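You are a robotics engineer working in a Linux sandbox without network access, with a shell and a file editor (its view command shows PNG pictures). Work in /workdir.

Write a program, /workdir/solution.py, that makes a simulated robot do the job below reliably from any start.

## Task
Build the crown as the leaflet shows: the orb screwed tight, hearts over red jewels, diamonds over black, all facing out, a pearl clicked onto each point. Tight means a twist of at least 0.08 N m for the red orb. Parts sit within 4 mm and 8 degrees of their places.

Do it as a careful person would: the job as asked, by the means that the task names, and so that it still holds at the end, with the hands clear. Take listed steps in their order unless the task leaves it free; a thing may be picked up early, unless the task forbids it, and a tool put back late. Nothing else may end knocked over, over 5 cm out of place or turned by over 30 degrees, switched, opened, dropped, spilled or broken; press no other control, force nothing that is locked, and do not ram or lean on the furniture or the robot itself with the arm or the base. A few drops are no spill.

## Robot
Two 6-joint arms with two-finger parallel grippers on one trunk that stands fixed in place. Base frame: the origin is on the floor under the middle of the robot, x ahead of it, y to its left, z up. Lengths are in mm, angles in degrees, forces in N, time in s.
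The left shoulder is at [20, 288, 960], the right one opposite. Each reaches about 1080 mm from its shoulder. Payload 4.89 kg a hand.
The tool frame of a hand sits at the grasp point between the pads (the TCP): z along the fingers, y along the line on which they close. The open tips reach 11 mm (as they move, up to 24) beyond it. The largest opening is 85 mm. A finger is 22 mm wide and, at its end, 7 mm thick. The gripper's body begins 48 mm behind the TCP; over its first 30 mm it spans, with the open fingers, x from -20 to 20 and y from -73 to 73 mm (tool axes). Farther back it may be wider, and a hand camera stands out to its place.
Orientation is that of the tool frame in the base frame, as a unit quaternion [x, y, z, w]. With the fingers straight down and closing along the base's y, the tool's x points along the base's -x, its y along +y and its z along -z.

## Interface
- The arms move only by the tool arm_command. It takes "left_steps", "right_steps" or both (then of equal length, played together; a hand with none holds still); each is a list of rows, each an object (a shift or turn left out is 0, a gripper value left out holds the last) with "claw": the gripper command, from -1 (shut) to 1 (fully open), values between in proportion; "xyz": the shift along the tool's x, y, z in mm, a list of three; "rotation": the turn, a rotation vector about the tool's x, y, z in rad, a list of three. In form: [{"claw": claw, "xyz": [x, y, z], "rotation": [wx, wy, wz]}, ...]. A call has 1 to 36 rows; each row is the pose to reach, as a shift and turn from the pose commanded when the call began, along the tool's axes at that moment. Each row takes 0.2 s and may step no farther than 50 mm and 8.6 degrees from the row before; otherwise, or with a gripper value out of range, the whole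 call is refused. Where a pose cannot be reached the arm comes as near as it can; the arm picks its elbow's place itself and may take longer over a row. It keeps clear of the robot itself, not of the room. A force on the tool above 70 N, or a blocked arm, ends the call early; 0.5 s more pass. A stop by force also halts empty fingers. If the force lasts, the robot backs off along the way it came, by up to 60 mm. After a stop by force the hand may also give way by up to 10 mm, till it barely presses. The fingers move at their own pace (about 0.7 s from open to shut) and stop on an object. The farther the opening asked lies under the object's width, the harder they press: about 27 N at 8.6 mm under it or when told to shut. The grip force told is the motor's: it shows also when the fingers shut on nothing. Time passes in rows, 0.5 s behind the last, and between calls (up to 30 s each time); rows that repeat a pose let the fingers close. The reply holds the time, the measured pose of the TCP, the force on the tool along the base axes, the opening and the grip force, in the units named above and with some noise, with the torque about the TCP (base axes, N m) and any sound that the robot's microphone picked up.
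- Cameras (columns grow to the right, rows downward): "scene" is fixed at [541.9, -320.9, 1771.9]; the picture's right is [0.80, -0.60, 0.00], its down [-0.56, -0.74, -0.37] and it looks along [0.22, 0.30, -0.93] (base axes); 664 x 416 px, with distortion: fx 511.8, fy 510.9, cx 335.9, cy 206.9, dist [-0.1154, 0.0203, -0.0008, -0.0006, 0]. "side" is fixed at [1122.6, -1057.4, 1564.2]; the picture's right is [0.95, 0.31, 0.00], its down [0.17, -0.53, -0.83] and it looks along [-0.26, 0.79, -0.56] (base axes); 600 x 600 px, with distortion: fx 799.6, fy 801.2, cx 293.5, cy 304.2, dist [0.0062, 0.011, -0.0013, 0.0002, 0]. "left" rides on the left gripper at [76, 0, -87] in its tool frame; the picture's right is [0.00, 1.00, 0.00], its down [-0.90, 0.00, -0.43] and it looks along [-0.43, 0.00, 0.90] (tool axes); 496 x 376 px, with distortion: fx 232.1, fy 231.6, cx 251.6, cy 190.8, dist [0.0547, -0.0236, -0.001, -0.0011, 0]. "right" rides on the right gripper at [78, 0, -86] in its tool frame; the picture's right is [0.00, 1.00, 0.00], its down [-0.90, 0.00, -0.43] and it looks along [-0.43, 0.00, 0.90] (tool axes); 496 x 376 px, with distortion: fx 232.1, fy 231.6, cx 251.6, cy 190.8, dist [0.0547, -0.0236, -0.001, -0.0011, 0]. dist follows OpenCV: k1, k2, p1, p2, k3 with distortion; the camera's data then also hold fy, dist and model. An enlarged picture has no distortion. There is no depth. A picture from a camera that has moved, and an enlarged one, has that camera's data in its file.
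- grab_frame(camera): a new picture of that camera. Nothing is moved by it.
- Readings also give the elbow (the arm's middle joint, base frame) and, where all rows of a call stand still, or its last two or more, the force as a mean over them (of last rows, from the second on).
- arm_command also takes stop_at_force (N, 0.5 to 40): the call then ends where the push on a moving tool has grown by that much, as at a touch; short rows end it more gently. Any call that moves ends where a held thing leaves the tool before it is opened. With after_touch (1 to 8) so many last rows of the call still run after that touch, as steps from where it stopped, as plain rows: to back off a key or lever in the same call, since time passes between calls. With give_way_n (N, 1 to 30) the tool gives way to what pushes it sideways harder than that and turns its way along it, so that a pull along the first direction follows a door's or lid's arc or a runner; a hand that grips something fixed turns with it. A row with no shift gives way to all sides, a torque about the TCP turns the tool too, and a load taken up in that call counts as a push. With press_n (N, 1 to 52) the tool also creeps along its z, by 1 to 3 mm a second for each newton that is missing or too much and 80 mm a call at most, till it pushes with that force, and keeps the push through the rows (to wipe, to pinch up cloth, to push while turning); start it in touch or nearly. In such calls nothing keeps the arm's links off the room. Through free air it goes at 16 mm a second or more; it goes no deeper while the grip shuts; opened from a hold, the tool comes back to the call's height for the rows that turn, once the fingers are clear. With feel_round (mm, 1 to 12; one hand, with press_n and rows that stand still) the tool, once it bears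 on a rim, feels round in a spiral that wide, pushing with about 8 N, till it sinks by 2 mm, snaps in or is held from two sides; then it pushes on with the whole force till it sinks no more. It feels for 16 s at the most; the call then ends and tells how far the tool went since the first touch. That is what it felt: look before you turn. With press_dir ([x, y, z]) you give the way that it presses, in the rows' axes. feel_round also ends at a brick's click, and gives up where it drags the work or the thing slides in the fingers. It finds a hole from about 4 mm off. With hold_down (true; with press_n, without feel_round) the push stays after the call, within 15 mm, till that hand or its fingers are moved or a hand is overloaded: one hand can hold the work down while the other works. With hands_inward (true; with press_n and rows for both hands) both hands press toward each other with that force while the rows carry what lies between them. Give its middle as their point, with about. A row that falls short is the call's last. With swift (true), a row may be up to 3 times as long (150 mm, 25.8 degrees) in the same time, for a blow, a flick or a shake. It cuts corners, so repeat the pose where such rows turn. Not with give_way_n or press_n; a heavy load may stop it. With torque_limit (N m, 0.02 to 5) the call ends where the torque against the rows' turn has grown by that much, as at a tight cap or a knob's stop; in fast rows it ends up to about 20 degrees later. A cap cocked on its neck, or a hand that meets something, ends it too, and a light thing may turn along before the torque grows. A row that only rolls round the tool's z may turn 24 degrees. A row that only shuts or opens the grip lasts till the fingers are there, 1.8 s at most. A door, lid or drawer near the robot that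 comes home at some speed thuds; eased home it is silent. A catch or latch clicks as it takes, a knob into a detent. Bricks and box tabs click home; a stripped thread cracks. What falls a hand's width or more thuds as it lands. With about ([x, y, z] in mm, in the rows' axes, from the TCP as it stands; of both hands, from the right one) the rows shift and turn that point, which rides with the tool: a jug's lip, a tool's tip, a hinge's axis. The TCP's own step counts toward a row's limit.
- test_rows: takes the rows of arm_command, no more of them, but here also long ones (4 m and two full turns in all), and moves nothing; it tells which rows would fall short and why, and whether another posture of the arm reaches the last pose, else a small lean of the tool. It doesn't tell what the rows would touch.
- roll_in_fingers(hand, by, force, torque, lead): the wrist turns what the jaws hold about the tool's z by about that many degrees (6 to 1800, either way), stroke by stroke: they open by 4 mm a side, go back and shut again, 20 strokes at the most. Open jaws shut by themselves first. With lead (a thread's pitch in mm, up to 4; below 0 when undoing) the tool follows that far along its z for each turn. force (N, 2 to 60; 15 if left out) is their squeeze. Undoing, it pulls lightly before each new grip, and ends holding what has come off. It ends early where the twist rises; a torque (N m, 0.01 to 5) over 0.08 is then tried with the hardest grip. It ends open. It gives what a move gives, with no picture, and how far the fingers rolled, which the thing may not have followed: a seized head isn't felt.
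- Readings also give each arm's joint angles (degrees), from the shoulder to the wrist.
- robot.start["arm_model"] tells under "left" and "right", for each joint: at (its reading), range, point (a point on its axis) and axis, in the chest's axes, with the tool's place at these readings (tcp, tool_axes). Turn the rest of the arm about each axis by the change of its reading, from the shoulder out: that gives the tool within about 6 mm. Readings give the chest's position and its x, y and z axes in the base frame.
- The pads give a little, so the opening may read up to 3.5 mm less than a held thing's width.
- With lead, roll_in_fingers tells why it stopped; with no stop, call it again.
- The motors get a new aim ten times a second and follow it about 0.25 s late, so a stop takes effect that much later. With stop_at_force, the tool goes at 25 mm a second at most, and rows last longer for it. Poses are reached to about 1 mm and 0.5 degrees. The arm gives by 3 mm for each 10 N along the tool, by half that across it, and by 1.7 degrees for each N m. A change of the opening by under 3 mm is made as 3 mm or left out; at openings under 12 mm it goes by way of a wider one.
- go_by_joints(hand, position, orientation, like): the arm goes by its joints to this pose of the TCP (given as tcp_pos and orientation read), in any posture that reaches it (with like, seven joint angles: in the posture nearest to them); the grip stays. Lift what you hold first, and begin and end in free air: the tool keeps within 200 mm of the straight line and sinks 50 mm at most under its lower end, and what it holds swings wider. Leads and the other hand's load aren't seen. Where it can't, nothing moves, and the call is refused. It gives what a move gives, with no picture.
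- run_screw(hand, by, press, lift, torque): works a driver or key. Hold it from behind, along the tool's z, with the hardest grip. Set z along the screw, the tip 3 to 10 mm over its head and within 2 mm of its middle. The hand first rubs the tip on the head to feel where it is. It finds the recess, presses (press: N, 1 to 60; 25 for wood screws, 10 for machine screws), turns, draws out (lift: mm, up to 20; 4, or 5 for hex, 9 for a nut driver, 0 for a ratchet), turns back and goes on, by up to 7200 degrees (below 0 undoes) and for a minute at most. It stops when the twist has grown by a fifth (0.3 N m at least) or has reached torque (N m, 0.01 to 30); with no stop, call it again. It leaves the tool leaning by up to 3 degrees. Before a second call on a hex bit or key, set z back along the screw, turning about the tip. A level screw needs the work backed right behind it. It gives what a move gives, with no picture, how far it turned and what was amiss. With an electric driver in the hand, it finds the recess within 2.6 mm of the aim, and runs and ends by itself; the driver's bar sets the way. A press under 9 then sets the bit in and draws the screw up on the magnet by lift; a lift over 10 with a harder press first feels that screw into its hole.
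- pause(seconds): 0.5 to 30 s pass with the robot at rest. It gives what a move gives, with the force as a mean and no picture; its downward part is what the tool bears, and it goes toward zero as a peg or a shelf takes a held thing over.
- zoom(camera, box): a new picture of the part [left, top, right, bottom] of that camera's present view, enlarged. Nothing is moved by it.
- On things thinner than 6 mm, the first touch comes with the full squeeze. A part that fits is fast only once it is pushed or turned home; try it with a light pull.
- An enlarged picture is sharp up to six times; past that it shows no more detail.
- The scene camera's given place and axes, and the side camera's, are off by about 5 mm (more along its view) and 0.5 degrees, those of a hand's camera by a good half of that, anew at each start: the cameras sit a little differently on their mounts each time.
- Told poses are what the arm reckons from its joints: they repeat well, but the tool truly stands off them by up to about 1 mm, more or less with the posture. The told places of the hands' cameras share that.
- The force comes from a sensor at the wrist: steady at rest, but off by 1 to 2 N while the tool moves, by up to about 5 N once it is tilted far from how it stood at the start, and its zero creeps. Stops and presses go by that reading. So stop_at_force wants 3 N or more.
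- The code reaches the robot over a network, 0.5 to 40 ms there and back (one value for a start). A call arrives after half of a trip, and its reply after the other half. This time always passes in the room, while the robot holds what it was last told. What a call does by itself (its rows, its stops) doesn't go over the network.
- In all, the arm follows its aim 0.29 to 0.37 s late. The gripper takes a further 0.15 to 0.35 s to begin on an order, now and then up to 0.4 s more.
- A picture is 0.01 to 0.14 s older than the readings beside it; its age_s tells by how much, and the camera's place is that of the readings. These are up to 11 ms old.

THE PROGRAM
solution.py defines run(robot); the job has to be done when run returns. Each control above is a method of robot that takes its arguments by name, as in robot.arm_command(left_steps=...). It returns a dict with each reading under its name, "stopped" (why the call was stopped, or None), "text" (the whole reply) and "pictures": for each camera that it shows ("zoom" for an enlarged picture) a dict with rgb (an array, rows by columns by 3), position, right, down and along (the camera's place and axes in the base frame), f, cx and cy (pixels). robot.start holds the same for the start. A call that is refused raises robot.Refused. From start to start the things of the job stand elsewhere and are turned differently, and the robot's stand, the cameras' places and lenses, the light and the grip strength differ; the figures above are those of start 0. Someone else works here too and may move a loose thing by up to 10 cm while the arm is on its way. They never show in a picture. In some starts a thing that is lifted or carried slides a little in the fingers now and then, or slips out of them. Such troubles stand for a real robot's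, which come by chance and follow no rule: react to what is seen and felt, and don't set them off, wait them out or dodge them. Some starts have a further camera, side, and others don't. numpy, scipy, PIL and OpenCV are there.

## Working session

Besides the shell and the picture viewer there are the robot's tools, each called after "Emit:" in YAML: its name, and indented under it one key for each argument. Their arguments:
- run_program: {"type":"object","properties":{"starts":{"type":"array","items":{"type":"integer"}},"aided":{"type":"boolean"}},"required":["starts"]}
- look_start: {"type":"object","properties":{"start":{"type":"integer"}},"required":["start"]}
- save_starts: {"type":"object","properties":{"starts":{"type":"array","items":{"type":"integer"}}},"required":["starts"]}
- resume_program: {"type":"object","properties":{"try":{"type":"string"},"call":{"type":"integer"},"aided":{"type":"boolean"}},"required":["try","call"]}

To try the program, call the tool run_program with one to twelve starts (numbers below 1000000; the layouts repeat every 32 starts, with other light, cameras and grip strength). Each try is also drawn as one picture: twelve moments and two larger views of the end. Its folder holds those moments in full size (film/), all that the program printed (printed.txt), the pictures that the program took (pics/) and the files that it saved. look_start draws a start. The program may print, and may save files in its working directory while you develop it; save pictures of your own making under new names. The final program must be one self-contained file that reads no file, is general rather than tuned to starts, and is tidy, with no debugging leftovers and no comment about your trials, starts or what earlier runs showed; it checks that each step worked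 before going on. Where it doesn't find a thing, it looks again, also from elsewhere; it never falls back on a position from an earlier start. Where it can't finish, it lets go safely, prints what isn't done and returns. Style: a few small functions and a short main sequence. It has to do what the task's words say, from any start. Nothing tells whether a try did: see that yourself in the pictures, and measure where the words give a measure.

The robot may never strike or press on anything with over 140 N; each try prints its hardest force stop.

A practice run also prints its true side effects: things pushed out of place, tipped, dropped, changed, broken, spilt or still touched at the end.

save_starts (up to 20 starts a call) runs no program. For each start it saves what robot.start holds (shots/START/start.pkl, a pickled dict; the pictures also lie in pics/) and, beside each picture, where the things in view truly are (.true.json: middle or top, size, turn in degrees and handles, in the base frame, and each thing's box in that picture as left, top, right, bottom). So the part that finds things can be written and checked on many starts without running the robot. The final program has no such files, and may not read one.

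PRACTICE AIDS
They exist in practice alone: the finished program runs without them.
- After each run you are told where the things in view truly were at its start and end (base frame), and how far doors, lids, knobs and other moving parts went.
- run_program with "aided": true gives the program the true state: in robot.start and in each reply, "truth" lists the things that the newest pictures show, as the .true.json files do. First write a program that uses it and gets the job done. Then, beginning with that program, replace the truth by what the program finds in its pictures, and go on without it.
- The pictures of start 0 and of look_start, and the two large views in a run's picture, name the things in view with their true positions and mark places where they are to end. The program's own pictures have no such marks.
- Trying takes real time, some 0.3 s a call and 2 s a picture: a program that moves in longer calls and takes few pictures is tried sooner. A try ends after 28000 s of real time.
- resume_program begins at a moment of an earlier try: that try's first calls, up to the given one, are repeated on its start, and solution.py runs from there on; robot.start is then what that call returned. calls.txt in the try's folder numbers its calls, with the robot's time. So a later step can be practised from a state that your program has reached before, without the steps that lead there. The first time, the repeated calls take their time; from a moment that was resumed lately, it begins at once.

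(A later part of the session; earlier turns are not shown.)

```bash
cd /workdir; cat src/h_plan.py src/i_steps.py; cat build.py harness.py
```

```text
# ---------------------------------------------------------------- choosing grips

OPENING = {"heart": 18.0, "diamond": 18.0, "orb": 48.0, "pearl": 32.0}
ENTRY = {"heart": TAB, "diamond": TAB, "orb": STUD - WASHER, "pearl": PIN}  # how deep a part goes into or onto its seat
BACK = shift(z=-40)

Move = collections.namedtuple("Move", "value hand thing grip seat")


def point_grips(point):
    """The plate is pinched from aslant, beside the collar, with the camera above looking down along it."""
    for face, tilt in itertools.product((90, -90), (30, 40, 50) if point.kind == "heart" else (20, 25, 15)):
        sin, cos = np.sin(np.radians(tilt)), np.cos(np.radians(tilt))
        height = 31 if point.kind == "heart" else 9 + 11 * sin
        aside = max(0, (21 - (HEIGHT[point.kind] - 9 - height) * sin) / cos)
        tool = yaw(face) @ shift(aside, 0, height) @ pointing(0, -tilt) @ shift(z=-fingertip(4))
        yield abs(tilt - (30 if point.kind == "heart" else 20)) / 100, point.pose @ tool


def ball_grips(ball):
    """A ball is pinched square to its axis, best with the camera on the side of its foot; at a pinch, end to end."""
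    size = RADIUS[ball.kind]
    for heading, tilt in itertools.product(range(0, 360, 10), (15, 30, 38, 45, 0, -15, -30, -45, -55)):
        tool = shift(*place(ball.pose)) @ pointing(heading, tilt) @ shift(z=3 + size / 3 - fingertip(2 * size))
        x, y, z = ball.pose[:3, 2] @ tool[:3, :3]
        lift, hold = max(0, 1.5 - headroom(tool, 2 * size)), np.degrees(np.arctan2(-x, -z))
        if abs(y) < 0.3 and lift < 4:
            yield abs(hold - 15) / 150 + 0.3 * (hold < -1) + abs(y), raised(tool, lift)
        elif abs(y) > 0.985 and lift < 4:
            yield 1, raised(tool, lift) @ shift(y=y * (size - FOOT[ball.kind] - 1) / 2)


def rating(hand, tool, opening, cloud):
    """How much room the hand has to come to this pose and to leave it: 1 is plenty, below 0 too little."""
    room = min((ease(hand.side, tool, tool @ BACK, raised(tool, 35)) - 1) / 12, (lean(tool) - 123) / 2, 1)
    for pose in (tool, tool @ BACK):
        if room > 0:
            room = min(room, (clearance(hand.side, pose, opening, cloud) - 2) / 8)
    return room


def free_seats(bench, kind):
    """The places on the crown that still want a part of this kind; a ball may sit there at any turn."""
    band = bench.band
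    if kind in HEIGHT:
        seats = [Thing(kind, slot_pose(band.pose, index), band) for index in range(kind == "diamond", 6, 2)]
    elif kind == "orb":
        seats = [Thing(kind, band.pose @ shift(z=WASHER + FOOT[kind]), band)]
    else:
        seats = [Thing(kind, point.pose @ shift(z=HEIGHT[point.kind] - PIN + FOOT[kind]), point)
                 for point in bench.mounted("diamond") + bench.mounted("heart")]
    seats = [seat for seat in seats if all(norm(place(seat.pose) - place(part.pose)) > 20 for part in bench.mounted(kind))]
    return [Thing(kind, seat.pose @ yaw(turn), seat.parent) for seat in seats
            for turn in (range(0, 360, 20) if kind in RADIUS else [0])]


def best_seat(hand, grip, seats, cloud):
    """The seat that leaves a hand with this grip most room, and its rating."""
    best = (0, None)
    for seat in sorted(seats, key=lambda seat: -ease(hand.side, seat.pose @ grip)):
        if best[0] < 1:
            best = max(best, (rating(hand, seat.pose @ grip, OPENING[seat.kind], cloud), seat), key=lambda pair: pair[0])
    return best


def best_move(bench, things, seats):
    """The best way to take one of the things to one of the seats, or None."""
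    picks, best = [], None
    for thing in things:
        cloud = bench.obstacles(thing)
        if thing.parent in bench.hands:
            picks.append((1, 0, thing.parent, thing, inv(thing.local), cloud))
            continue
        for hand, (cost, tool) in itertools.product(bench.hands, (point_grips if thing.kind in HEIGHT else ball_grips)(thing)):
            cost += 0.001 * norm(place(tool) - shoulder(hand.side)) + 0.001 * abs(posture(hand.side, tool)[1])
            picks.append((rating(hand, tool, OPENING[thing.kind], cloud), cost, hand, thing, inv(thing.pose) @ tool, cloud))
    for room, cost, hand, thing, grip, cloud in sorted(picks, key=lambda pick: pick[1] - pick[0]):
        if room > 0 and (best is None or room - cost > best.value + 0.1):
            seat_room, seat = best_seat(hand, grip, seats, cloud)
            if seat and (best is None or min(room, seat_room) - cost > best.value):
                best = Move(min(room, seat_room) - cost, hand, thing, grip, seat)
    return best


def hemmed_in(bench):
    """A pearl that no hand could reach once all points stand on the band, or None."""
    crown = [seat.cloud() for kind in HEIGHT for seat in free_seats(bench, kind)]
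    for pearl in bench.spare("pearl"):
        cloud = np.vstack([bench.obstacles(pearl, *bench.spare(*HEIGHT))] + crown)
        if not any(rating(hand, tool, OPENING["pearl"], cloud) > 0.2 for _, tool in ball_grips(pearl) for hand in bench.hands):
            return pearl
    return None


def arc(tool, middle, turn):
    """Rows that take the tool clockwise round the vertical through the middle."""
    return [shift(*middle) @ yaw(-angle) @ inv(shift(*middle)) @ tool for angle in np.linspace(0, turn, int(turn / 8) + 2)]


def orb_grip(bench, turn):
    """An empty hand and its grip, in the orb's frame, from which it can turn the mounted orb that far; or None."""
    orb, options = bench.mounted("orb")[0], []
    middle, cloud = place(orb.pose), bench.obstacles(orb)
    for hand, tilt, heading in itertools.product(bench.hands, (0, 12, 24, 36), range(0, 360, 10)):
        tool = shift(*middle) @ pointing(heading, tilt) @ shift(z=-15)
        way = arc(tool, middle, turn)[::3] + arc(tool, middle, turn)[-1:]
        room = 0 if hand.held else min(ease(hand.side, *way) / 12, 1)
        if room > 0 and posture(hand.side, tool)[1] - turn > -ROLL_LIMIT:
            room = min(room, rating(hand, tool, 42, cloud), rating(hand, way[-1], 42, bench.clutter))
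            if room > 0:
                options.append((room - tilt / 100, hand, inv(shift(*middle)) @ tool))
    return max(options, key=lambda option: option[0])[1:] if options else None


# ---------------------------------------------------------------- the steps

def check_hold(bench, hand):
    thing = hand.held
    if hand.width < 2:
        hand.held = None
        bench.things.remove(thing)
        raise Trouble(f"the {thing.kind} is not in the fingers")


def take(bench, move):
    """Picks the thing up, unless a close look shows it standing otherwise than the move supposed."""
    hand, thing, expected = move.hand, move.thing, move.thing.pose
    bench.go(hand, within_reach(hand.side, raised(thing.pose @ move.grip @ BACK, 25 * (thing.kind in HEIGHT))), OPENING[thing.kind])
    (find_point if thing.kind in HEIGHT else find_ball)(hand, thing)
    if norm(place(thing.pose) - place(expected)) > 12 or lean(inv(expected) @ thing.pose) > 10:
        return False
    tool = thing.pose @ move.grip if thing.kind in HEIGHT else shift(*(place(thing.pose) - place(expected))) @ expected @ move.grip
    hand.move(tool @ BACK)
    if hand.move(tool, step=8, stop_at_force=8):
        hand.move(tool @ BACK)
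        raise Trouble(f"the fingers meet something on their way to the {thing.kind}")
    hand.grip(0)
    hand.held = thing
    thing.attach(hand)
    if thing.kind in HEIGHT:
        thing.local = inv(move.grip)
    check_hold(bench, hand)
    hand.move(raised(tool, 35), step=12)
    check_hold(bench, hand)
    return True


def release(hand, parent):
    thing, hand.held = hand.held, None
    thing.attach(parent)
    hand.grip(OPENING[thing.kind])
    hand.move(hand.aim @ BACK, step=15)


def lay_down(bench, hand, seat):
    tool = seat.pose @ inv(hand.held.local)
    bench.go(hand, raised(tool, 20))
    check_hold(bench, hand)
    hand.move(raised(tool, -1.5), step=4, stop_at_force=4)
    release(hand, None)


def rearrange(bench, ball):
    """Moves a ball to an open place near both hands, and stands it on its foot if the hand can turn that far."""
    spots = sorted(bench.open_places, key=lambda spot: max(norm(spot - shoulder(side)) for side in (1, -1))
                   + 0.3 * norm(spot - place(ball.pose)))
    standing = [shift(z=FOOT[ball.kind]) @ yaw(turn) for turn in range(0, 360, 20)]
    lying = [shift(z=RADIUS[ball.kind]) @ yaw(turn) @ pitch(LYING[ball.kind]) @ yaw(roll)
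             for turn in (150, 180, 210) for roll in (0, -15, 15)]
    for rests, spot in itertools.product((standing, lying), spots[:40:5]):
        move = best_move(bench, [ball], [Thing(ball.kind, shift(*spot) @ rest) for rest in rests])
        if move:
            if move.hand.held or take(bench, move):
                lay_down(bench, move.hand, move.seat)
            return True
    return False


def grip_orb(bench, turns):
    """Puts open fingers round the mounted orb, for the first of these turns that a hand can make in one stroke."""
    orb = bench.mounted("orb")[0]
    for turn in turns:
        if hold := orb_grip(bench, turn):
            hand, grip = hold
            bench.go(hand, shift(*place(orb.pose)) @ grip @ BACK, 42)
            find_band(hand, bench.band, bench.mounted("orb", *HEIGHT), 3)
            hand.move(shift(*place(orb.pose)) @ grip, step=12)
            return turn, hand, hand.aim, place(orb.pose)
    raise Trouble("the orb cannot be reached for turning")


def turn_crown(bench, parts):
    """Turns the crown by its orb, the way that tightens it, toward where one of the parts can be put on."""
    band, start, values = bench.band, bench.band.pose, {}
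    for turn in range(15, 360, 15):
        band.pose = start @ yaw(-turn)
        move = best_move(bench, parts, free_seats(bench, parts[0].kind))
        band.pose = start
        if move:
            values[turn] = move.value - turn / 300
        elif values:
            break
    if not values:
        return False
    turn, hand, tool, middle = grip_orb(bench, range(max(values, key=values.get), 0, -15))
    hand.grip(0)
    band.seen = False
    hand.follow(arc(tool, middle, turn))
    band.pose = band.pose @ yaw(-turn)
    hand.grip(42)
    hand.move(hand.aim @ BACK)
    bench.inspect_band()
    return True


def screw_orb(bench):
    """Turns the orb down, pressing the band onto the table meanwhile, till it resists well over 0.08 N m."""
    turn, hand, tool, middle = grip_orb(bench, (300, 240, 180, 130, 90, 60))
    bench.band.seen, stiff = False, False
    for _ in range(2000 // turn):
        hand.grip(0)
        if abs(hand.width - 29) > 3:
            break
        if stiff:
            idle = hand.torque[2]
            for angle in range(4, 50, 4):
                hand.follow([raised(arc(tool, middle, angle)[-1], -5)] * 2)
                bench.tight = hand.torque[2] - idle > 0.2
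                if bench.tight:
                    break
            stiff = False
        else:
            stiff = hand.follow([raised(pose, -3) for pose in arc(tool, middle, turn)], torque_limit=0.2)
        hand.grip(42)
        if bench.tight:
            break
        hand.move(tool)
    hand.move(raised(hand.aim, 5) @ BACK, step=15)
    if not bench.tight:
        raise Trouble("the orb does not get tight")


def line_up(bench, hand, seat):
    """Holds the part over its seat, by what the hand's camera shows of both; returns the tool's pose at the seat.

    Returns None if part or seat is so far from where it was thought to be that the move must be planned anew.
    """
    thing = hand.held
    planned, aside = seat.pose @ inv(thing.local), shift(25 if thing.kind in HEIGHT else 0)
    bench.go(hand, within_reach(hand.side, raised(seat.pose @ aside @ inv(thing.local), ENTRY[thing.kind] + 14)))
    check_hold(bench, hand)
    (find_held_point if thing.kind in HEIGHT else find_held_ball)(hand)
    if thing.kind == "pearl":
        find_pin(hand, seat.parent)
    else:
        find_band(hand, bench.band, bench.mounted("orb", *HEIGHT) + [thing], 2)
    tool = seat.pose @ inv(thing.local)
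    if differs(tool, planned, 7, 6):
        return None
    hand.move(raised(tool, ENTRY[thing.kind] + 4), step=20)
    return tool


def click(hand, tool):
    """Pushes a pearl that sits on its pin down till it clicks, with a new grip if the fingers slide off it."""
    for _ in range(3):
        idle = hand.force[2]
        for depth in range(7, 26, 3):
            hand.follow([raised(tool, -depth)] * 2)
            if "snap" in hand.report:
                hand.move(raised(hand.pose, 1), step=6)
                return True
            if hand.force[2] - idle > 30 or hand.pose[2, 3] < tool[2, 3] - 10:
                break
        hand.move(raised(hand.pose, 1), step=6)
        hand.grip(OPENING["pearl"])
        hand.move(tool, step=6)
        hand.grip(0)
    return False


def put_on(bench, hand, seat):
    """Lowers the held part into or onto its seat, and lets go once it is home; tells whether it is."""
    thing, tool = hand.held, line_up(bench, hand, seat)
    if tool is None:
        return False
    stalled = tool[2, 3] + {"orb": 7, "pearl": 3}.get(thing.kind, 4)
    hand.move(raised(tool, -2), step=3, stop_at_force=12)
    if hand.pose[2, 3] > stalled:
        hand.feel(9)
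    clicked = "snap" in hand.report
    check_hold(bench, hand)
    home = hand.pose[2, 3] < stalled
    if home and thing.kind in HEIGHT:
        find_held_point(hand)
        home = not differs(thing.pose, seat.pose, 9, 8)
    if not home:
        hand.move(raised(hand.pose, ENTRY[thing.kind] + 8), step=8)
        return False
    if thing.kind == "pearl" and not clicked:
        clicked = click(hand, shift(*(place(hand.pose) - place(tool))[:2]) @ tool)
    release(hand, seat.parent)
    thing.pose = seat.pose
    if thing.kind in HEIGHT:
        find_point(hand, thing)
    elif thing.kind == "pearl" and not clicked:
        print("A pearl sits on its pin, but no click was heard.")
    return True


def add_part(bench, kind):
    """Fetches a part of this kind and puts it on the crown."""
    for _ in range(10):
        if not bench.spare(kind):
            bench.search(kind)
        held = [hand.held for hand in bench.hands if hand.held]
        upright = held or [part for part in bench.spare(kind) if lean(part.pose) < 20]
        move = best_move(bench, upright, free_seats(bench, kind))
        if move and held:
            if put_on(bench, move.hand, move.seat):
                return
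        elif move:
            take(bench, move)
        elif not (upright and bench.tight and turn_crown(bench, upright)
                  or kind in RADIUS and any(rearrange(bench, ball) for ball in held or bench.spare(kind))):
            break
    raise Trouble(f"no {kind} can be brought to the crown")


def jobs_left(bench):
    """What remains to be done, in the leaflet's order."""
    def missing(kind, count):
        return [kind] * (count - len(bench.mounted(kind)))

    return (missing("orb", 1) + ["screw"] * (not bench.tight)
            + missing("heart", 3) + missing("diamond", 3) + missing("pearl", 6))


def run(robot):
    bench, troubles, skipped = Bench(robot), 0, []
    bench.park()
    for hand in bench.hands:
        hand.calibrate()
    while jobs := [job for job in jobs_left(bench) if job not in skipped]:
        job = jobs[0]
        try:
            bench.survey()
            if job in ("orb", *HEIGHT) and not troubles and (pearl := hemmed_in(bench)):
                rearrange(bench, pearl)
            screw_orb(bench) if job == "screw" else add_part(bench, job)
            troubles = 0
        except (Trouble, robot.Refused) as trouble:
            troubles += 1
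            print("Trouble:", trouble)
            bench.recover()
            if troubles > 2 or "is to be seen" in str(trouble):
                if job in ("orb", "screw") or any(hand.held for hand in bench.hands):
                    break
                skipped.append(job)
                troubles = 0
    with contextlib.suppress(Trouble):
        bench.park()
    print("Not done:", jobs_left(bench))
import sys,glob,base64,os
src=''.join(open(f).read() for f in sorted(glob.glob('/workdir/src/[a-z]_*.py')))
if sys.argv[1:2]!=['final']:
    res=None
    if len(sys.argv)>2: res=(int(sys.argv[2]),base64.b64encode(open(glob.glob('/workdir/runs/%s*/state%03d.bin'%(sys.argv[1],int(sys.argv[2])))[0],'rb').read()).decode())
    src+=open('/workdir/harness.py').read()+'RESUME = %r\n'%(res,)+(open(os.environ['X']).read() if os.environ.get('X') else '')
open('/workdir/solution.py','w').write(src); compile(src,'s','exec'); print(len(src.split('\n')),'lines')


# ======== DEV HARNESS
import pickle, time, traceback, base64, zlib
np.set_printoptions(linewidth=220, suppress=True, precision=1)
DEV = dict(n=0, calls=0, t=0.0, truth=[], last={}, pic=None)
NAMES = {'band': 'crown band', 'pearl': 'pearl', 'orb': 'red orb', 'block': 'slotted block', 'heart': 'tall heart point', 'diamond': 'short diamond point'}
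MID = {'band': 36.5, 'block': 13.5, 'heart': 32.25, 'diamond': 21.25, 'orb': -4.4, 'pearl': -1}
_print = print
def log(*a): _print('[%d %.0f]' % (DEV['calls'], DEV['t']), *a, file=open('log.txt', 'a'), flush=True)
def print(*a): log('PRINT', *a); _print(*a)
class Spy:
    def __init__(s, robot): s._r = robot; s.start = robot.start; s.Refused = robot.Refused
    def __getattr__(s, name):
        def call(**kw):
            r = getattr(s._r, name)(**kw); DEV['calls'] += 1; DEV['t'] = r.get('t', DEV['t'])
            if r.get('pictures'):
                DEV['truth'] = r.get('truth') or []; DEV['pic'] = list(r['pictures'].values())[0]
                if kw.get('camera') == 'scene':
                    pickle.dump((DEV['pic'], DEV['truth']), open('scene%03d.pkl' % DEV['calls'], 'wb'))
                    now = [t for t in DEV['truth']]
                    if DEV['last']:
                        log('  changed:', [(t['name'][-11:], [int(v) for v in t['centre']], int(t['yaw']), t['tilt']) for t in now if not any(o['name'] == t['name'] and norm(np.subtract(o['centre'], t['centre'])) < 4 and abs(wrap(o['yaw'] - t['yaw'])) < 8 for o in DEV['last'])])
                    DEV['last'] = now
            extra = [l for l in r['text'].split('\n') if l.startswith(('heard', 'stopped')) or 'out of reach' in l]
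            if extra: log('  !', [e[:130] for e in extra])
            return r
        return call
def versus(kind, pose):
    if kind not in NAMES: return ''
    c = carry(pose, [0, 0, MID[kind]]); T = [t for t in DEV['truth'] if t['name'] == NAMES[kind]]
    if not T: return 'no truth'
    t = min(T, key=lambda t: norm(t['centre'] - c)); a = azimuth(pose[:3, 0])
    dy = {'band': wrap(a - t['yaw'] - 30, 120), 'block': wrap(a - t['yaw'] + 90, 180), 'heart': wrap(a - t['yaw'] + 90), 'diamond': wrap(a - t['yaw'] + 90)}.get(kind, 0)
    return 'err %s dyaw %.1f lean %.1f/%d' % (c - t['centre'], dy, lean(pose), t['tilt'])
_fit = fit
def fit(picture, pose, model, spread, pivot=(0, 0, 0), tries=8):
    t0 = time.process_time(); out, share = _fit(picture, pose, model, spread, pivot, tries)
    kind = next((k.split()[-1] for k, m in MODELS.items() if m is model), 'part')
    if traceback.extract_stack()[-2].name in ('find_ball', '<listcomp>', '<dictcomp>', 'read_block'): return out, share
    DEV['n'] += 1
    stack = [f.name for f in traceback.extract_stack()[:-1] if f.name.startswith(('find_', 'inspect_', 'calib', 'read_'))]
    d = inv(pose @ shift(*pivot)) @ out @ shift(*pivot)
    name = 'fit%03d_%s_%s' % (DEV['n'], stack[-1] if stack else '', kind)
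    pickle.dump(dict(data=DEV['pic'], view=picture.view, pose=pose, out=out, kind=kind, spread=spread, pivot=pivot, tries=tries, truth=DEV['truth'], share=share, hidden=picture.hidden), open(name + '.pkl', 'wb'))
    log('   ', name, 'q %.2f' % share, 'd', place(d), rotvec(d), versus(kind, out), '%.1fs' % (time.process_time() - t0))
    return out, share
def traced(name, show=lambda *a, **k: '', after=lambda r, *a, **k: None):
    f = globals()[name]
    def g(*a, **k):
        log(name, show(*a, **k)); t0 = time.process_time(); r = f(*a, **k); x = after(r, *a, **k)
        if x is not None: log('  ->', x, '%.1fs' % (time.process_time() - t0))
        return r
    globals()[name] = g
def tellmove(m):
    if not m: return 'none'
    P, Q = m.thing.pose @ m.grip, m.seat.pose @ m.grip
    return '%.2f %s %s at %s tilt %.0f roll %.0f -> %s tilt %.0f roll %.0f' % (m.value, m.hand.name, m.thing.kind, place(m.thing.pose), 180 - lean(P), posture(m.hand.side, P)[1], place(m.seat.pose), 180 - lean(Q), posture(m.hand.side, Q)[1])
traced('take', lambda b, m: tellmove(m), lambda r, b, m: (r, m.hand.width))
traced('put_on', lambda b, h, s: '%s %s' % (s.kind, place(s.pose)), lambda r, *a: r)
for _n in ('turn_crown', 'screw_orb', 'rearrange', 'lay_down'): traced(_n)
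traced('read_block', after=lambda r, *a: [(t.kind, round(azimuth(t.pose[:3, 0]))) for t in r])
def logged(name):
    f = globals()[name]
    def g(hand, thing):
        DEV['n'] += 1; d = dict(pose=thing.pose, kind=thing.kind, hand=hand.pose, width=hand.width, mount=hand.mount, share=0)
        try: return f(hand, thing)
        finally:
            d.update(out=thing.pose, data=DEV['pic'], view=hand.lens.view, truth=DEV['truth']); n = 'fit%03d_%s_%s' % (DEV['n'], name, thing.kind)
            pickle.dump(d, open(n + '.pkl', 'wb')); log('   ', n, versus(thing.kind, thing.pose))
    globals()[name] = g
logged('find_ball')
_follow = Hand.follow
def follow(self, poses, opening=None, **limits):
    r = _follow(self, poses, opening, **limits)
    if limits or len(poses) == 2 and poses[0] is poses[1]:
        log('    touch' if limits else '    step', r, 'off', place(self.pose) - place(poses[-1]), 'F', self.force, 'Tz', self.torque[2], 'w', self.width)
    return r
Hand.follow = follow
_feel = Hand.feel
def feel(self, force):
    z = self.pose[2, 3]; _feel(self, force); log('    FEEL dz %.1f' % (self.pose[2, 3] - z), 'F', self.force, 'w', self.width)
Hand.feel = feel
_fs = find_slide
def find_slide(picture, point):
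    r = _fs(picture, point)
    if differs(r, np.eye(4), 5, 5): log('    SLIDE', place(r), rotvec(r))
    return r
_survey = Bench.survey
def snapshot(self):
    r = self.robot; self.robot = None
    for h in self.hands: h.robot = None; h.lens.rgb = np.zeros(h.lens.rgb.shape, np.uint8)
    state = dict(bench={k: v for k, v in vars(self).items() if k not in ('hands', 'things', 'band')}, band=self.things.index(self.band) if self.band else None,
                 hands=[{k: v for k, v in vars(h).items() if k not in ('held', 'lens')} for h in self.hands], lens=[vars(h.lens) for h in self.hands],
                 things=[{**vars(t), 'parent': None if t.parent is None else (self.things + self.hands).index(t.parent)} for t in self.things])
    self.robot = r
    for h in self.hands: h.robot = r
    return zlib.compress(pickle.dumps(state))
def restore(robot, blob):
    s = pickle.loads(zlib.decompress(blob)); b = Bench.__new__(Bench); vars(b).update(s['bench']); b.robot = robot
    b.hands = [Hand.__new__(Hand) for _ in range(2)]; b.things = [Thing.__new__(Thing) for _ in s['things']]
    for h, v, l in zip(b.hands, s['hands'], s['lens']):
        vars(h).update(v); h.robot = robot; h.held = None; h.lens = Picture.__new__(Picture); vars(h.lens).update(l)
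    for t, v in zip(b.things, s['things']):
        vars(t).update(v); t.parent = None if v['parent'] is None else (b.things + b.hands)[v['parent']]
        if t.parent in b.hands: t.parent.held = t
    b.band = None if s['band'] is None else b.things[s['band']]
    return b
def survey(self):
    open('state%03d.bin' % DEV['calls'], 'wb').write(snapshot(self))
    log('== survey; left:', ' '.join(j[0] for j in jobs_left(self)))
    _survey(self)
    log('  spare', [(t.kind[0], *place(t.pose)[:2].astype(int).tolist()) for t in self.spare('orb', 'pearl')], len(self.clutter))
Bench.survey = survey
_run = run
def run(robot):
    global Bench
    robot = Spy(robot)
    if RESUME:
        DEV['calls'] = RESUME[0]; b = restore(robot, base64.b64decode(RESUME[1])); Bench = lambda r: b
        Hand.calibrate = lambda s: None
    _run(robot)
    robot.grab_frame(camera='scene')
```

```bash
cd /workdir; cat sl.py ev.py lg.py ed.py; python3 sl.py 020 | cut -c1-220 | head -60; ls runs | tr '\n' ' '
```

```text
import sys,glob,re
for f in sorted(glob.glob('/workdir/runs/%s*/log.txt'%sys.argv[1])):
    out=[];first=False;sl=''
    for l in open(f):
        l=re.sub(r' +',' ',l).replace('[ ','[')
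        if ' take ' in l: first=True; sl=''; k=l.split()[5][0]
        if first and 'SLIDE' in l: sl='<'+l.split('SLIDE')[1].strip().replace('. ',' ')+'>'
        if first and 'held_point' in l:
            out.append(k+sl+('' if not sl else l.split(' q ')[1].split()[0]+' err'+re.search(r'err (\[.*?\])',l)[1])); first=False
        if first and 'held_ball_part' in l:
            d=[float(v) for v in re.search(r' d \[(.*?)\]',l)[1].split()]; sl='' if max(map(abs,d))<2 else str(d)
        if first and re.search('held_ball_(orb|pearl)',l):
            a=float(re.search(r'\] \[(.*?)\]',l)[1].split()[1]); e=[float(v) for v in re.search(r'err \[(.*?)\]',l)[1].split()]; ln=re.search(r'lean (\S+)',l)[1]
            out.append(k+(sl+' %.0f err%s %s'%(a,e,ln) if sl or abs(a)>6 or max(map(abs,e))>2.5 else '')); first=False
        if 'left the tool' in l and 'PRINT' not in l or 'not in the fingers' in l: out.append('DROP(%s@%s)'%(k,l.split()[0][1:]))
    print(f.split('/')[-2][4:],' '.join(out))
import sys,glob,re,subprocess
# events only: troubles, drops, big errors; skips the at-seat false slides
for f in sorted(glob.glob('/workdir/runs/%s*/log.txt'%sys.argv[1])):
    run=f.split('/')[-2]; L=subprocess.run(['python3','lg.py',run]+sys.argv[2:],capture_output=True,text=True).stdout.split('\n'); out=[]
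    for i,l in enumerate(L):
        m=re.search(r'err \[(.*?)\]',l); big=m and max(abs(float(v)) for v in m[1].split())>3.5
        q=re.search(r' q (\d\.\d+)',l); low=q and float(q[1])<0.3 and 'ball' not in l
        if 'PRINT' in l or 'FEEL' in l or 'SLIDE' in l or big or low or ' ! ' in l and 'snap' not in l and 'torque grew' not in l and 'it sank' not in l or '-> (False' in l and 'orb' not in L[i-1]: out.append(l[:140])
    print('##',run); print('\n'.join(out[:int(__import__('os').environ.get('N',25))]))
import sys,glob,re
f=glob.glob('/workdir/runs/%s*/log.txt'%sys.argv[1])[0]; a,b=(list(map(int,sys.argv[2:4]))+[0,9999][len(sys.argv[2:4]):]); L=open(f).read().split('\n'); out=[]
for i,l in enumerate(L):
    if not l: continue
    n=int(l[1:].split()[0])
    if not a<=n<=b: continue
    if 'find_band' in l and 'find_band' in L[i+1]: continue
    if 'changed: []' in l or 'read_block' in l and 'fit' in l or '  spare' in l and '-v' not in sys.argv or 'force on the tool changed' in l or 'ball_part' in l: continue
    l=re.sub(r' +',' ',l).replace('[ ','[').replace('find_','').replace('. ',' ').replace('.]',']'); l=re.sub(r' \d+\.\ds$','',l); l=re.sub(r'^\[(\d+) \d+\]',r'\1',l).replace('fit','')
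    print(l[:190])
import re,glob
def path(f): return glob.glob('/workdir/src/%s_*.py'%f)[0] if len(f)==1 else f
def sub(f,a,b,n=1):
    f=path(f); s=open(f).read()
    if s.count(a)==0 or n==1 and s.count(a)>1: print('!! SKIPPED (%d found):'%s.count(a),a[:70]); return
    open(f,'w').write(s.replace(a,b))
def fn(f,name,new):
    f=path(f); s=open(f).read()
    m=re.search(r'^( *)def %s\(.*\n(?:(?:\1 +.*|)\n)*'%name,s,re.M)
    if not m: print('!! NO FUNCTION',name); open('/workdir/lost_%s.txt'%name,'w').write(new); return
    old=m.group(0); tail=old[len(old.rstrip('\n')):]
    open(f,'w').write(s[:m.start()]+(new.strip('\n')+tail if new.strip() else '')+s[m.end():])
start38 o h h<[0 14.6 0.4] [10.5 0 0 ]>0.45 err[9.2 1.9 1. ] h d d<[0 0.3 -6 ] [3 0 0.]>0.60 err[-0.1 -0.5 -2.1] d DROP(d@366) p p p p[3.9, 0.0, 2.4] -4 err[1.2, 1.1, -0.4] 5.2/4
start46 o h h h d d
start47 o h
start52 o h
start54 o h h h d d d p p p p p p
start55 o h h h DROP(d@217) d d<[0 -0.3 -8 ] [-3 0 0.]>0.76 err[0. -0.3 -2.7] d<[0 1.3 -6 ] [-1.5 0 0 ]>0.33 err[0.3 -0.3 0.8]
start57 o h h h d d d p p p p p p -7 err[-1.2, 0.7, 0.9] 6.8/0
start60 o h h h<[0 -0.7 8 ] [3 0 0.]>0.45 err[0.6 1.5 1.6] d d d p p p p p p
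start64 o h h h d d d p p[-2.8, -0.0, 1.8] -7 err[-2.8, 1.2, 1.5] 6.7/0 p p p[2.4, 0.0, 2.7] -4 err[1.7, -0.1, 2.7] 3.9/1 p
start66 o h h h d d d p p p p p p[0.8, -0.0, 2.3] 10 err[1.3, -3.1, 1.7] 10.4/0
start73 o h
start82 o h h h d d d p p p p p p
003_start0 004_start0 005_start3 006_start3 007_start25 008_start25 009_start25 010_start25 011_start25 012_start25 013_start3 014_start3 015_start35 015_start39 015_start50 015_start56 016_start33 016_start36 016_start37 016_start41 016_start43 016_start67 017_start33 017_start37 017_start43 017_start67 018_start33 018_start37 018_start43 018_start67 019_start37 020_start38 020_start46 020_start47 020_start52 020_start54 020_start55 020_start57 020_start60 020_start64 020_start66 020_start73 020_start82 
```

View /workdir/start0/pics/000_scene.png

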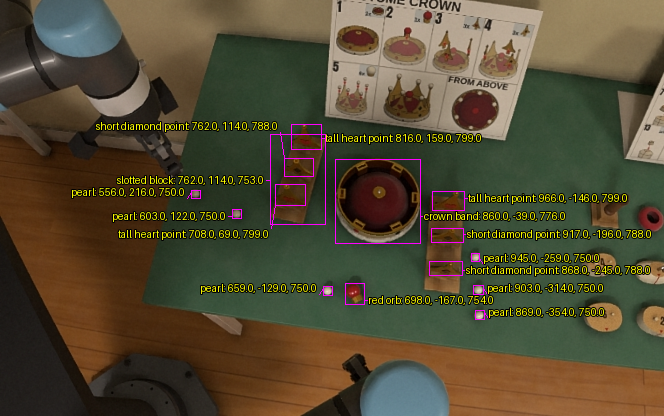

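```bash
cd /workdir; python3 lg.py 020_start55 205 235; echo; python3 lg.py 020_start38 352 372; echo; sed -n '208,219p' runs/020_start55/calls.txt | cut -c1-200; sed -n '358,368p' runs/020_start38/calls.txt | cut -c1-200
```

```text
205 042_point_heart q 0.32 d [0.7 0.1 -0.4] [0.7 -0.1 -1 ] err [-15.9 -2.6 -0 ] dyaw 0.1 lean 0.6/0
205 -> True
205 == survey; left: d d d p p p p p p
209 changed: [('crown band', [900, -17, 776], 127, 0), ('heart point', [830, 14, 818], -113, 0), ('heart point', [928, -89, 818], 7, 0), ('heart point', [961, 29, 818], 127, 0), ('red orb', 
209 take 0.02 right diamond at [742.6 -215.9 767 ] tilt 15 roll 74 -> [841.7 -62.6 786.3] tilt 15 roll 108
212 043_point_diamond q 0.83 d [0.2 -2.2 1 ] [-0.1 -0.1 -0.1] err [0.5 0.3 1.3] dyaw -0.4 lean 0.1/0
214 touch False off [-0.1 0.1 0 ] F [-0.1 0.8 0.1] Tz 0.0 w 18.0
216 -> (True, 4.0)
216 put_on diamond [841.7 -62.6 786.3]
217 ! ['stopped in row 8 (right hand): the held thing left the tool; the commanded pose is now the measured one']
217 PRINT Trouble: the right hand was stopped: stopped in row 8 (right hand): the held thing left the tool; the commanded pose is now the measured one
219 == survey; left: d d d p p p p p p
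222 changed: [('amond point', [759, -185, 788], -92, 0), ('amond point', [829, -188, 788], -92, 0)]
225 044_inspect_block_block q 0.60 d [2.1 4.1 -0.2] [-0 -0.1 2.1] err [0.7 -2 0.3] dyaw 0.1 lean 0.1/0
225 read_block 
225 -> [('diamond', 178), ('diamond', 178)]
225 take -0.01 right diamond at [758.7 -187.6 767 ] tilt 15 roll 74 -> [841.7 -62.6 786.3] tilt 15 roll 108
228 045_point_diamond q 0.86 d [-0.2 -2.7 0.9] [-0.2 0 -0.2] err [-0 0.1 1.2] dyaw -0.1 lean 0.2/0
230 touch False off [-0.4 0 -0.7] F [-0.6 0.6 0.1] Tz 0.02 w 18.0
232 -> (True, 6.0)
232 put_on diamond [841.7 -62.6 786.3]
234 046_held_point_diamond q 0.73 d [0 0.3 2.5] [0.2 0.1 0.1] err [-0.3 -0.6 0.6] dyaw -0.7 lean 0.0/0
235 047_band_band q 0.86 d [-2.3 0.3 0.5] [0.1 -0 -1.5] err [-0.6 0.1 1 ] dyaw -0.4 lean 0.1/0

353 == survey; left: d p p p p p p
356 changed: [('crown band', [866, 29, 776], -65, 0), ('heart point', [796, -3, 818], -65, 0), ('amond point', [935, 61, 807], 115, 0), ('heart point', [917, -31, 818], 55, 0), ('amond point
356 put_on diamond [857.9 -44.2 786.2]
359 100_held_point_diamond q 0.33 d [0.6 0.5 1.7] [0.1 0.1 0 ] err [0.2 -0.4 0.4] dyaw -1.6 lean 0.9/1
359 PRINT Trouble: the diamond is not where it was expected
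361 == survey; left: d p p p p p p
364 put_on diamond [857.9 -44.2 786.2]
366 ! ['heard: thud', 'stopped in row 5 (right hand): the held thing left the tool; the commanded pose is now the measured one']
366 PRINT Trouble: the right hand was stopped: stopped in row 5 (right hand): the held thing left the tool; the commanded pose is now the measured one
368 == survey; left: d p p p p p p
371 changed: [('amond point', [740, -220, 747], -104, 82)]
371 take 0.32 left pearl at [679.3 212.6 751 ] tilt 15 roll -4 -> [800.8 75.9 852.3] tilt 15 roll -9

208 536.2 s arm_command
209 536.2 s grab_frame
210 544.1 s arm_command
211 545.2 s arm_command
212 545.2 s zoom
213 547.0 s arm_command
214 549.8 s arm_command
215 551.1 s arm_command
216 552.9 s arm_command
217 555.2 s arm_command
218 556.2 s arm_command
219 559.7 s arm_command
358 811.0 s arm_command
359 811.0 s zoom
360 812.6 s arm_command
361 816.1 s arm_command
362 821.1 s arm_command
363 825.6 s arm_command
364 825.6 s grab_frame
365 833.7 s arm_command
366 835.2 s arm_command
367 836.3 s arm_command
368 839.8 s arm_command
```

```bash
cd /workdir; grep -l "no click" runs/0*/printed.txt; for r in 020_start54 020_start66; do python3 lg.py $r | awk '/put_on pearl/{c++} c>=5' | grep -E "put_on|touch|step|FEEL|PRINT|held_ball|pin|!" | cut -c1-130| head -42; done
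```

```text
runs/020_start66/printed.txt
423 put_on pearl [858.4 -52.2 874.7]
425 119_held_ball_pearl q 0.39 d [-0 0 -0] [0.1 1.4 0 ] err [0.2 0.7 0.1] dyaw 0.0 lean 1.2/0
426 120_pin_heart q 0.53 d [5 2.3 -0.2] [-0.2 -0.3 -0.3] err [0.6 0.2 -0.3] dyaw -0.3 lean 0.5/0
428 touch False off [0.2 0.4 0.7] F [0.2 -1.3 1.6] Tz 0.08 w 17.1
429 step False off [0.2 -0.2 3.4] F [-0.2 -1.3 5.3] Tz 0.07 w 17.1
430 step False off [0 0.1 4.4] F [-0.2 -1.2 7.8] Tz 0.07 w 17.1
431 step False off [0.5 0.3 5.8] F [0.1 -1.4 8.8] Tz 0.07 w 17.1
432 step False off [0.7 0.3 8.7] F [-0.1 -0.4 14.1] Tz 0.07 w 17.1
433 ! ['heard: snap']
433 step False off [0.3 0.2 8.6] F [-1.7 -2.2 15.5] Tz 0.07 w 17.1
444 touch False off [-0.1 -0.1 -0.2] F [-0.1 -0.2 0.4] Tz 0.02 w 31.9
446 put_on pearl [897.5 70.5 874.8]
448 123_held_ball_pearl q 0.50 d [-0 -0 -0] [0.4 1 0 ] err [0.4 0.5 -1.3] dyaw 0.0 lean 1.0/0
449 124_pin_heart q 0.75 d [2.3 6.1 -0.3] [-0.4 -0 2.9] err [0.3 1.5 -0.2] dyaw 1.6 lean 0.4/0
451 touch False off [0.3 -0.5 2 ] F [-0.1 -0.2 5.2] Tz 0.02 w 17.7
452 step False off [0.5 -0.2 2.6] F [0 -0.2 6.8] Tz 0.0 w 17.7
453 step False off [0.6 -0.4 3.6] F [-0.4 -0.3 7.3] Tz 0.01 w 17.7
454 step False off [0.5 0 5 ] F [-0.8 -0.3 10.3] Tz 0.03 w 17.7
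455 ! ['heard: snap']
455 step False off [1.4 -0.3 9.1] F [-0.2 0.2 15.1] Tz 0.04 w 17.1
466 touch False off [0.1 0.7 0.1] F [-0.1 -1.6 -0.2] Tz 0.09 w 31.6
468 put_on pearl [914.1 2.5 852.8]
470 127_held_ball_pearl q 0.56 d [-0 0 -0] [0.3 1.4 0 ] err [0.9 0.5 -1.1] dyaw 0.0 lean 1.3/0
471 128_pin_diamond q 0.61 d [-1.1 -4.5 -0.3] [-0.2 -0.5 0.6] err [1.1 0.6 -0.3] dyaw 0.6 lean 0.3/0
473 touch False off [0.2 -0.2 1.1] F [-0.4 -1.8 3.2] Tz 0.09 w 18.0
474 step False off [-0.2 0 3.1] F [-0.8 -1.2 5.8] Tz 0.08 w 18.0
475 step False off [-0.2 0.1 4.2] F [-1.1 -1.4 9.9] Tz 0.08 w 18.0
476 ! ['heard: snap']
476 step False off [0.4 0.6 8.1] F [-0.6 -1.9 13.5] Tz 0.07 w 17.7
481 PRINT Not done: []
343 put_on pearl [865.8 -13.7 875.7]
345 077_held_ball_pearl q 0.59 d [-0.1 0 -0 ] [0 2.8 0 ] err [-0.4 0.1 -0.2] dyaw 0.0 lean 2.7/0
346 078_pin_heart q 0.80 d [-3.2 -2.1 -0.1] [0.3 0.5 1.5] err [-1.3 -0.3 0.8] dyaw 1.3 lean 0.6/0
348 touch False off [0.3 -0.4 1.4] F [-1.6 -1 1.4] Tz 0.1 w 18.1
349 step False off [-0.2 0 2.6] F [-1.8 -1.4 5 ] Tz 0.12 w 18.1
350 step False off [-0.3 -0.3 3.7] F [-1.8 -1.5 6.7] Tz 0.1 w 18.1
351 step False off [0.2 0.1 5.2] F [-2 -1.5 9.3] Tz 0.12 w 18.1
352 ! ['heard: snap']
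352 step False off [0.4 0.1 12.4] F [-3.3 0.1 19.8] Tz 0.11 w 18.1
363 touch False off [-0.2 -0.9 -0.8] F [-1.8 -1.6 -1.8] Tz 0.19 w 32.1
365 put_on pearl [887.4 -90.2 853.6]
368 081_held_ball_pearl q 0.12 d [-0 -0 -0] [-0.1 10.5 0 ] err [1.3 -3.1 1.7] dyaw 0.0 lean 10.4/0
369 082_pin_diamond q 0.03 d [-4.2 -5.1 0.2] [0.1 -0.1 0.7] err [-4.8 -1.4 1.1] dyaw 1.7 lean 0.1/0
369 PRINT Trouble: the diamond is not where it was expected
398 put_on pearl [785.7 -149.7 853.8]
403 092_held_ball_pearl q 0.06 d [-0 0 -0] [0.1 -7.5 -0 ] err [8 5.4 1.4] dyaw 0.0 lean 8.1/12
404 093_pin_diamond q 0.60 d [1.4 5.4 -0.6] [-0.5 0.1 -1 ] err [-1.2 -0.8 0.6] dyaw -2.1 lean 0.3/0
404 put_on pearl [790.5 -152.6 853.8]
406 095_held_ball_pearl q 0.07 d [-0 -0 -0] [-0.4 4.8 0 ] err [9.3 6.3 -0.4] dyaw 0.0 lean 4.9/4
407 096_pin_diamond q 0.63 d [0.3 0.3 -0.1] [-0.4 0.1 -1.2] err [-1 -1.1 0.9] dyaw -2.3 lean 0.3/0
409 touch False off [-0.7 0.6 0.4] F [-1.9 -1.4 -0.3] Tz 0.04 w 17.2
410 step False off [0.2 0.4 -0.5] F [-1.4 -2.2 -2.1] Tz 0.11 w 17.2
411 step False off [0 0.1 0.2] F [-2.3 -1.9 0.7] Tz 0.1 w 17.2
412 step False off [-0.1 0.1 -0.2] F [-1.4 -2 -1.9] Tz 0.1 w 17.2
417 step False off [-0.2 -0.3 2.9] F [-3.7 -2.3 2.2] Tz 0.1 w 0.0
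418 step False off [-0.7 -0.8 4.2] F [-4.7 -3.1 5.2] Tz 0.11 w 0.0
419 step False off [-1.3 -0.9 6.2] F [-5.9 -2.5 8 ] Tz 0.11 w 0.0
420 step False off [-1.7 -1.2 8.5] F [-7.3 -2.1 10.7] Tz 0.13 w 0.0
421 step False off [-2.3 -1.3 10.4] F [-8.5 -2.7 14.4] Tz 0.13 w 0.0
422 step False off [-2.7 -1.8 12.3] F [-10.7 -2.6 17.2] Tz 0.19 w 0.0
423 step False off [-2.8 -2.4 11.3] F [-10.6 -4.3 15 ] Tz 0.19 w 0.0
428 step False off [-0.8 0.6 0.5] F [-2.3 -2.7 0.3] Tz 0.08 w 0.0
429 step False off [-0.6 0.3 2.7] F [-3.1 -2.7 2.9] Tz 0.1 w 0.0
430 step False off [-1.6 -0.3 3.9] F [-4 -3.3 4.9] Tz 0.13 w 0.0
431 step False off [-1.5 -0.4 3.6] F [-5.3 -3.8 4.5] Tz 0.1 w 0.0
437 PRINT A pearl sits on its pin, but no click was heard.
439 PRINT Not done: []
```

```bash
cd /workdir; cat vf.py; python3 lg.py 020_start66 355 408 | cut -c1-170
```

```text
from dev import *
# usage: vf.py RUN n n n ...   shows the fits (cyan: result; magenta: start guess if -g)
def getfit(run,n):
    f=glob.glob('/workdir/runs/%s*/fit%03d_*.pkl'%(run,int(n)))[0]; d=load(f); p=Picture(d['data']); p.view=d['view']; p.hidden=d.get('hidden',p.hidden); d['pic']=p; d['name']=os.path.basename(f); return d
def show(d,size=480,guess=False,pose=None,none=False):
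    p=d['pic']; sc=size/max(p.rgb.shape[:2]); m=MODELS.get(d['kind']) or MODELS['pearl'][:1]
    im=cv2.resize(np.clip(p.rgb*1.3,0,255).astype(np.uint8),None,fx=sc,fy=sc,interpolation=cv2.INTER_AREA if sc<1 else cv2.INTER_CUBIC)
    if guess: draw(p,d['pose'],m,sc,col=(255,0,255),im=im)
    if not none: draw(p,d['out'] if pose is None else pose,m,sc,im=im)
    cv2.putText(im,d['name'][3:-4]+' %.2f'%d['share'],(2,12),0,.4,(255,255,255)); return im
def sheet(ims,cols=3,f='/workdir/v/a.png'):
    H=max(i.shape[0] for i in ims); W=max(i.shape[1] for i in ims); rows=(len(ims)+cols-1)//cols
    out=np.zeros((rows*H,min(cols,len(ims))*W,3),np.uint8)
    for k,i in enumerate(ims): out[k//cols*H:k//cols*H+i.shape[0],k%cols*W:k%cols*W+i.shape[1]]=i
    cv2.imwrite(f,out[...,::-1])
if __name__=='__main__':
    a=[x for x in sys.argv[2:] if x[0]!='-']; size=next((int(x[2:]) for x in sys.argv if x.startswith('-s')),420)
    sheet([show(getfit(sys.argv[1],n),size,'-g' in sys.argv,none='-n' in sys.argv) for n in a],max(1,1300//size))
355 -> True
355 == survey; left: p
358 changed: [('crown band', [812, -77, 776], 18, 0), ('heart point', [863, -20, 818], 138, 0), ('amond point', [760, -134, 807], -42, 0), ('heart point', [835, -150, 818
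358 take -0.69 left pearl at [1040 14.1 751 ] tilt 45 roll -4 -> [887.4 -90.2 853.6] tilt 45 roll -47
361 079_ball_pearl err [2.9 -1.6 -1.2] dyaw 0.0 lean 0.0/0
363 touch False off [-0.2 -0.9 -0.8] F [-1.8 -1.6 -1.8] Tz 0.19 w 32.1
365 -> (True, 17.2)
365 put_on pearl [887.4 -90.2 853.6]
368 081_held_ball_pearl q 0.12 d [-0 -0 -0] [-0.1 10.5 0 ] err [1.3 -3.1 1.7] dyaw 0.0 lean 10.4/0
369 082_pin_diamond q 0.03 d [-4.2 -5.1 0.2] [0.1 -0.1 0.7] err [-4.8 -1.4 1.1] dyaw 1.7 lean 0.1/0
369 PRINT Trouble: the diamond is not where it was expected
371 == survey; left: p
374 changed: [('pearl', [374, 498, 1081], 77, 45)]
377 084_band_band q 0.63 d [-0 0 0] [0 -0 -0.1] err [-0.6 -0.9 0.5] dyaw -0.4 lean 0.1/0
377 turn_crown 
389 087_band_band q 0.53 d [-0.2 -0.2 -0.2] [-0.3 0.2 -1.2] err [-2.1 0 0.1] dyaw -2.5 lean 0.8/0
389 turn_crown 
398 090_band_band q 0.58 d [-0.1 -0.1 0 ] [-0.2 0.1 -1 ] err [-2.2 0.2 0.5] dyaw -2.1 lean 0.8/0
398 put_on pearl [785.7 -149.7 853.8]
403 092_held_ball_pearl q 0.06 d [-0 0 -0] [0.1 -7.5 -0 ] err [8 5.4 1.4] dyaw 0.0 lean 8.1/12
404 093_pin_diamond q 0.60 d [1.4 5.4 -0.6] [-0.5 0.1 -1 ] err [-1.2 -0.8 0.6] dyaw -2.1 lean 0.3/0
404 -> False
404 put_on pearl [790.5 -152.6 853.8]
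406 095_held_ball_pearl q 0.07 d [-0 -0 -0] [-0.4 4.8 0 ] err [9.3 6.3 -0.4] dyaw 0.0 lean 4.9/4
407 096_pin_diamond q 0.63 d [0.3 0.3 -0.1] [-0.4 0.1 -1.2] err [-1 -1.1 0.9] dyaw -2.3 lean 0.3/0
```

```bash
cd /workdir; export OMP_NUM_THREADS=1; python3 vf.py 020_start66 77 81 82 92 95 96 -s400
```

```text
(no output)
```

View /workdir/v/a.png

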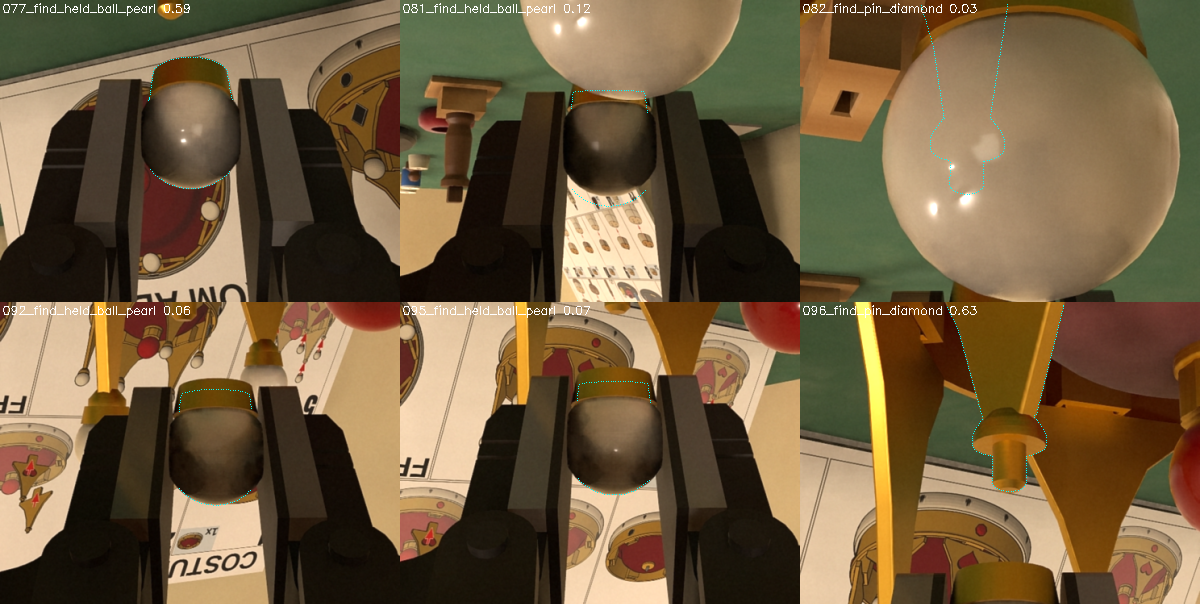

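```bash
cd /workdir; python3 lg.py 020_start38 371 600 | grep -E "take|put_on|pin|PRINT|band" | cut -c1-150 | head -40
```

```text
371 take 0.32 left pearl at [679.3 212.6 751 ] tilt 15 roll -4 -> [800.8 75.9 852.3] tilt 15 roll -9
377 put_on pearl [800.8 75.9 852.3]
380 104_pin_diamond q 0.63 d [-3.4 0.6 0.6] [-0.6 0.2 -1.2] err [0.7 0.4 0.2] dyaw 0.2 lean 0.6/0
391 take 0.26 right pearl at [705.3 -103.4 751 ] tilt 15 roll 5 -> [796.7 -3.4 874.6] tilt 15 roll 6
398 put_on pearl [796.7 -3.4 874.6]
401 108_pin_heart q 0.50 d [-2.5 3.1 0.3] [0.5 -1.7 -0.7] err [-0.5 -0.6 0.1] dyaw 0.1 lean 2.1/0
413 changed: [('crown band', [874, 28, 776], -65, 0), ('heart point', [804, -4, 818], -65, 0), ('amond point', [944, 61, 807], 115, 0), ('heart point'
413 take 0.20 left pearl at [723.3 14.6 751 ] tilt 15 roll 2 -> [874.6 104.6 875.5] tilt 15 roll -2
420 put_on pearl [874.6 104.6 875.5]
423 112_pin_heart q 0.54 d [0.6 -5.8 -0.1] [0.4 1.4 -4.9] err [-0.6 -0.5 0.7] dyaw -4.1 lean 1.6/0
435 changed: [('crown band', [874, 24, 776], -65, 0), ('heart point', [805, -9, 818], -65, 0), ('amond point', [943, 56, 807], 115, 0), ('heart point'
435 take 0.16 right pearl at [781.3 -385.4 751 ] tilt 30 roll -2 -> [940.4 -18.1 875.7] tilt 32 roll 19
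441 put_on pearl [940.4 -18.1 875.7]
444 116_pin_heart q 0.13 d [4.7 -2.6 -0.1] [-0.6 -1.2 -1 ] err [22.5 11.2 1.1] dyaw 0.6 lean 3.1/0
444 PRINT Trouble: the heart is not where it was expected
452 118_band_band q 0.61 d [-0 -0 0] [0 -0 -0.1] err [0.1 0.3 0 ] dyaw -0.1 lean 0.3/0
452 put_on pearl [939 -23.4 874.5]
458 121_pin_heart q 0.08 d [2.4 1 0.1] [-0.3 -0.6 -0.1] err [20.5 11.2 -0.1] dyaw 0.7 lean 2.0/0
458 PRINT Trouble: the heart is not where it was expected
466 123_band_band q 0.62 d [-0 0 0] [0 -0 -0] err [-0.6 -0 0.2] dyaw -0.3 lean 0.3/0
466 put_on pearl [938.4 -23.8 874.5]
472 126_pin_heart q 0.11 d [3.6 4.3 0.2] [-0.4 -1.1 -0.1] err [23 12.3 0.2] dyaw 0.6 lean 2.3/0
472 PRINT Trouble: the heart is not where it was expected
476 PRINT Not done: ['diamond', 'pearl', 'pearl', 'pearl']
```

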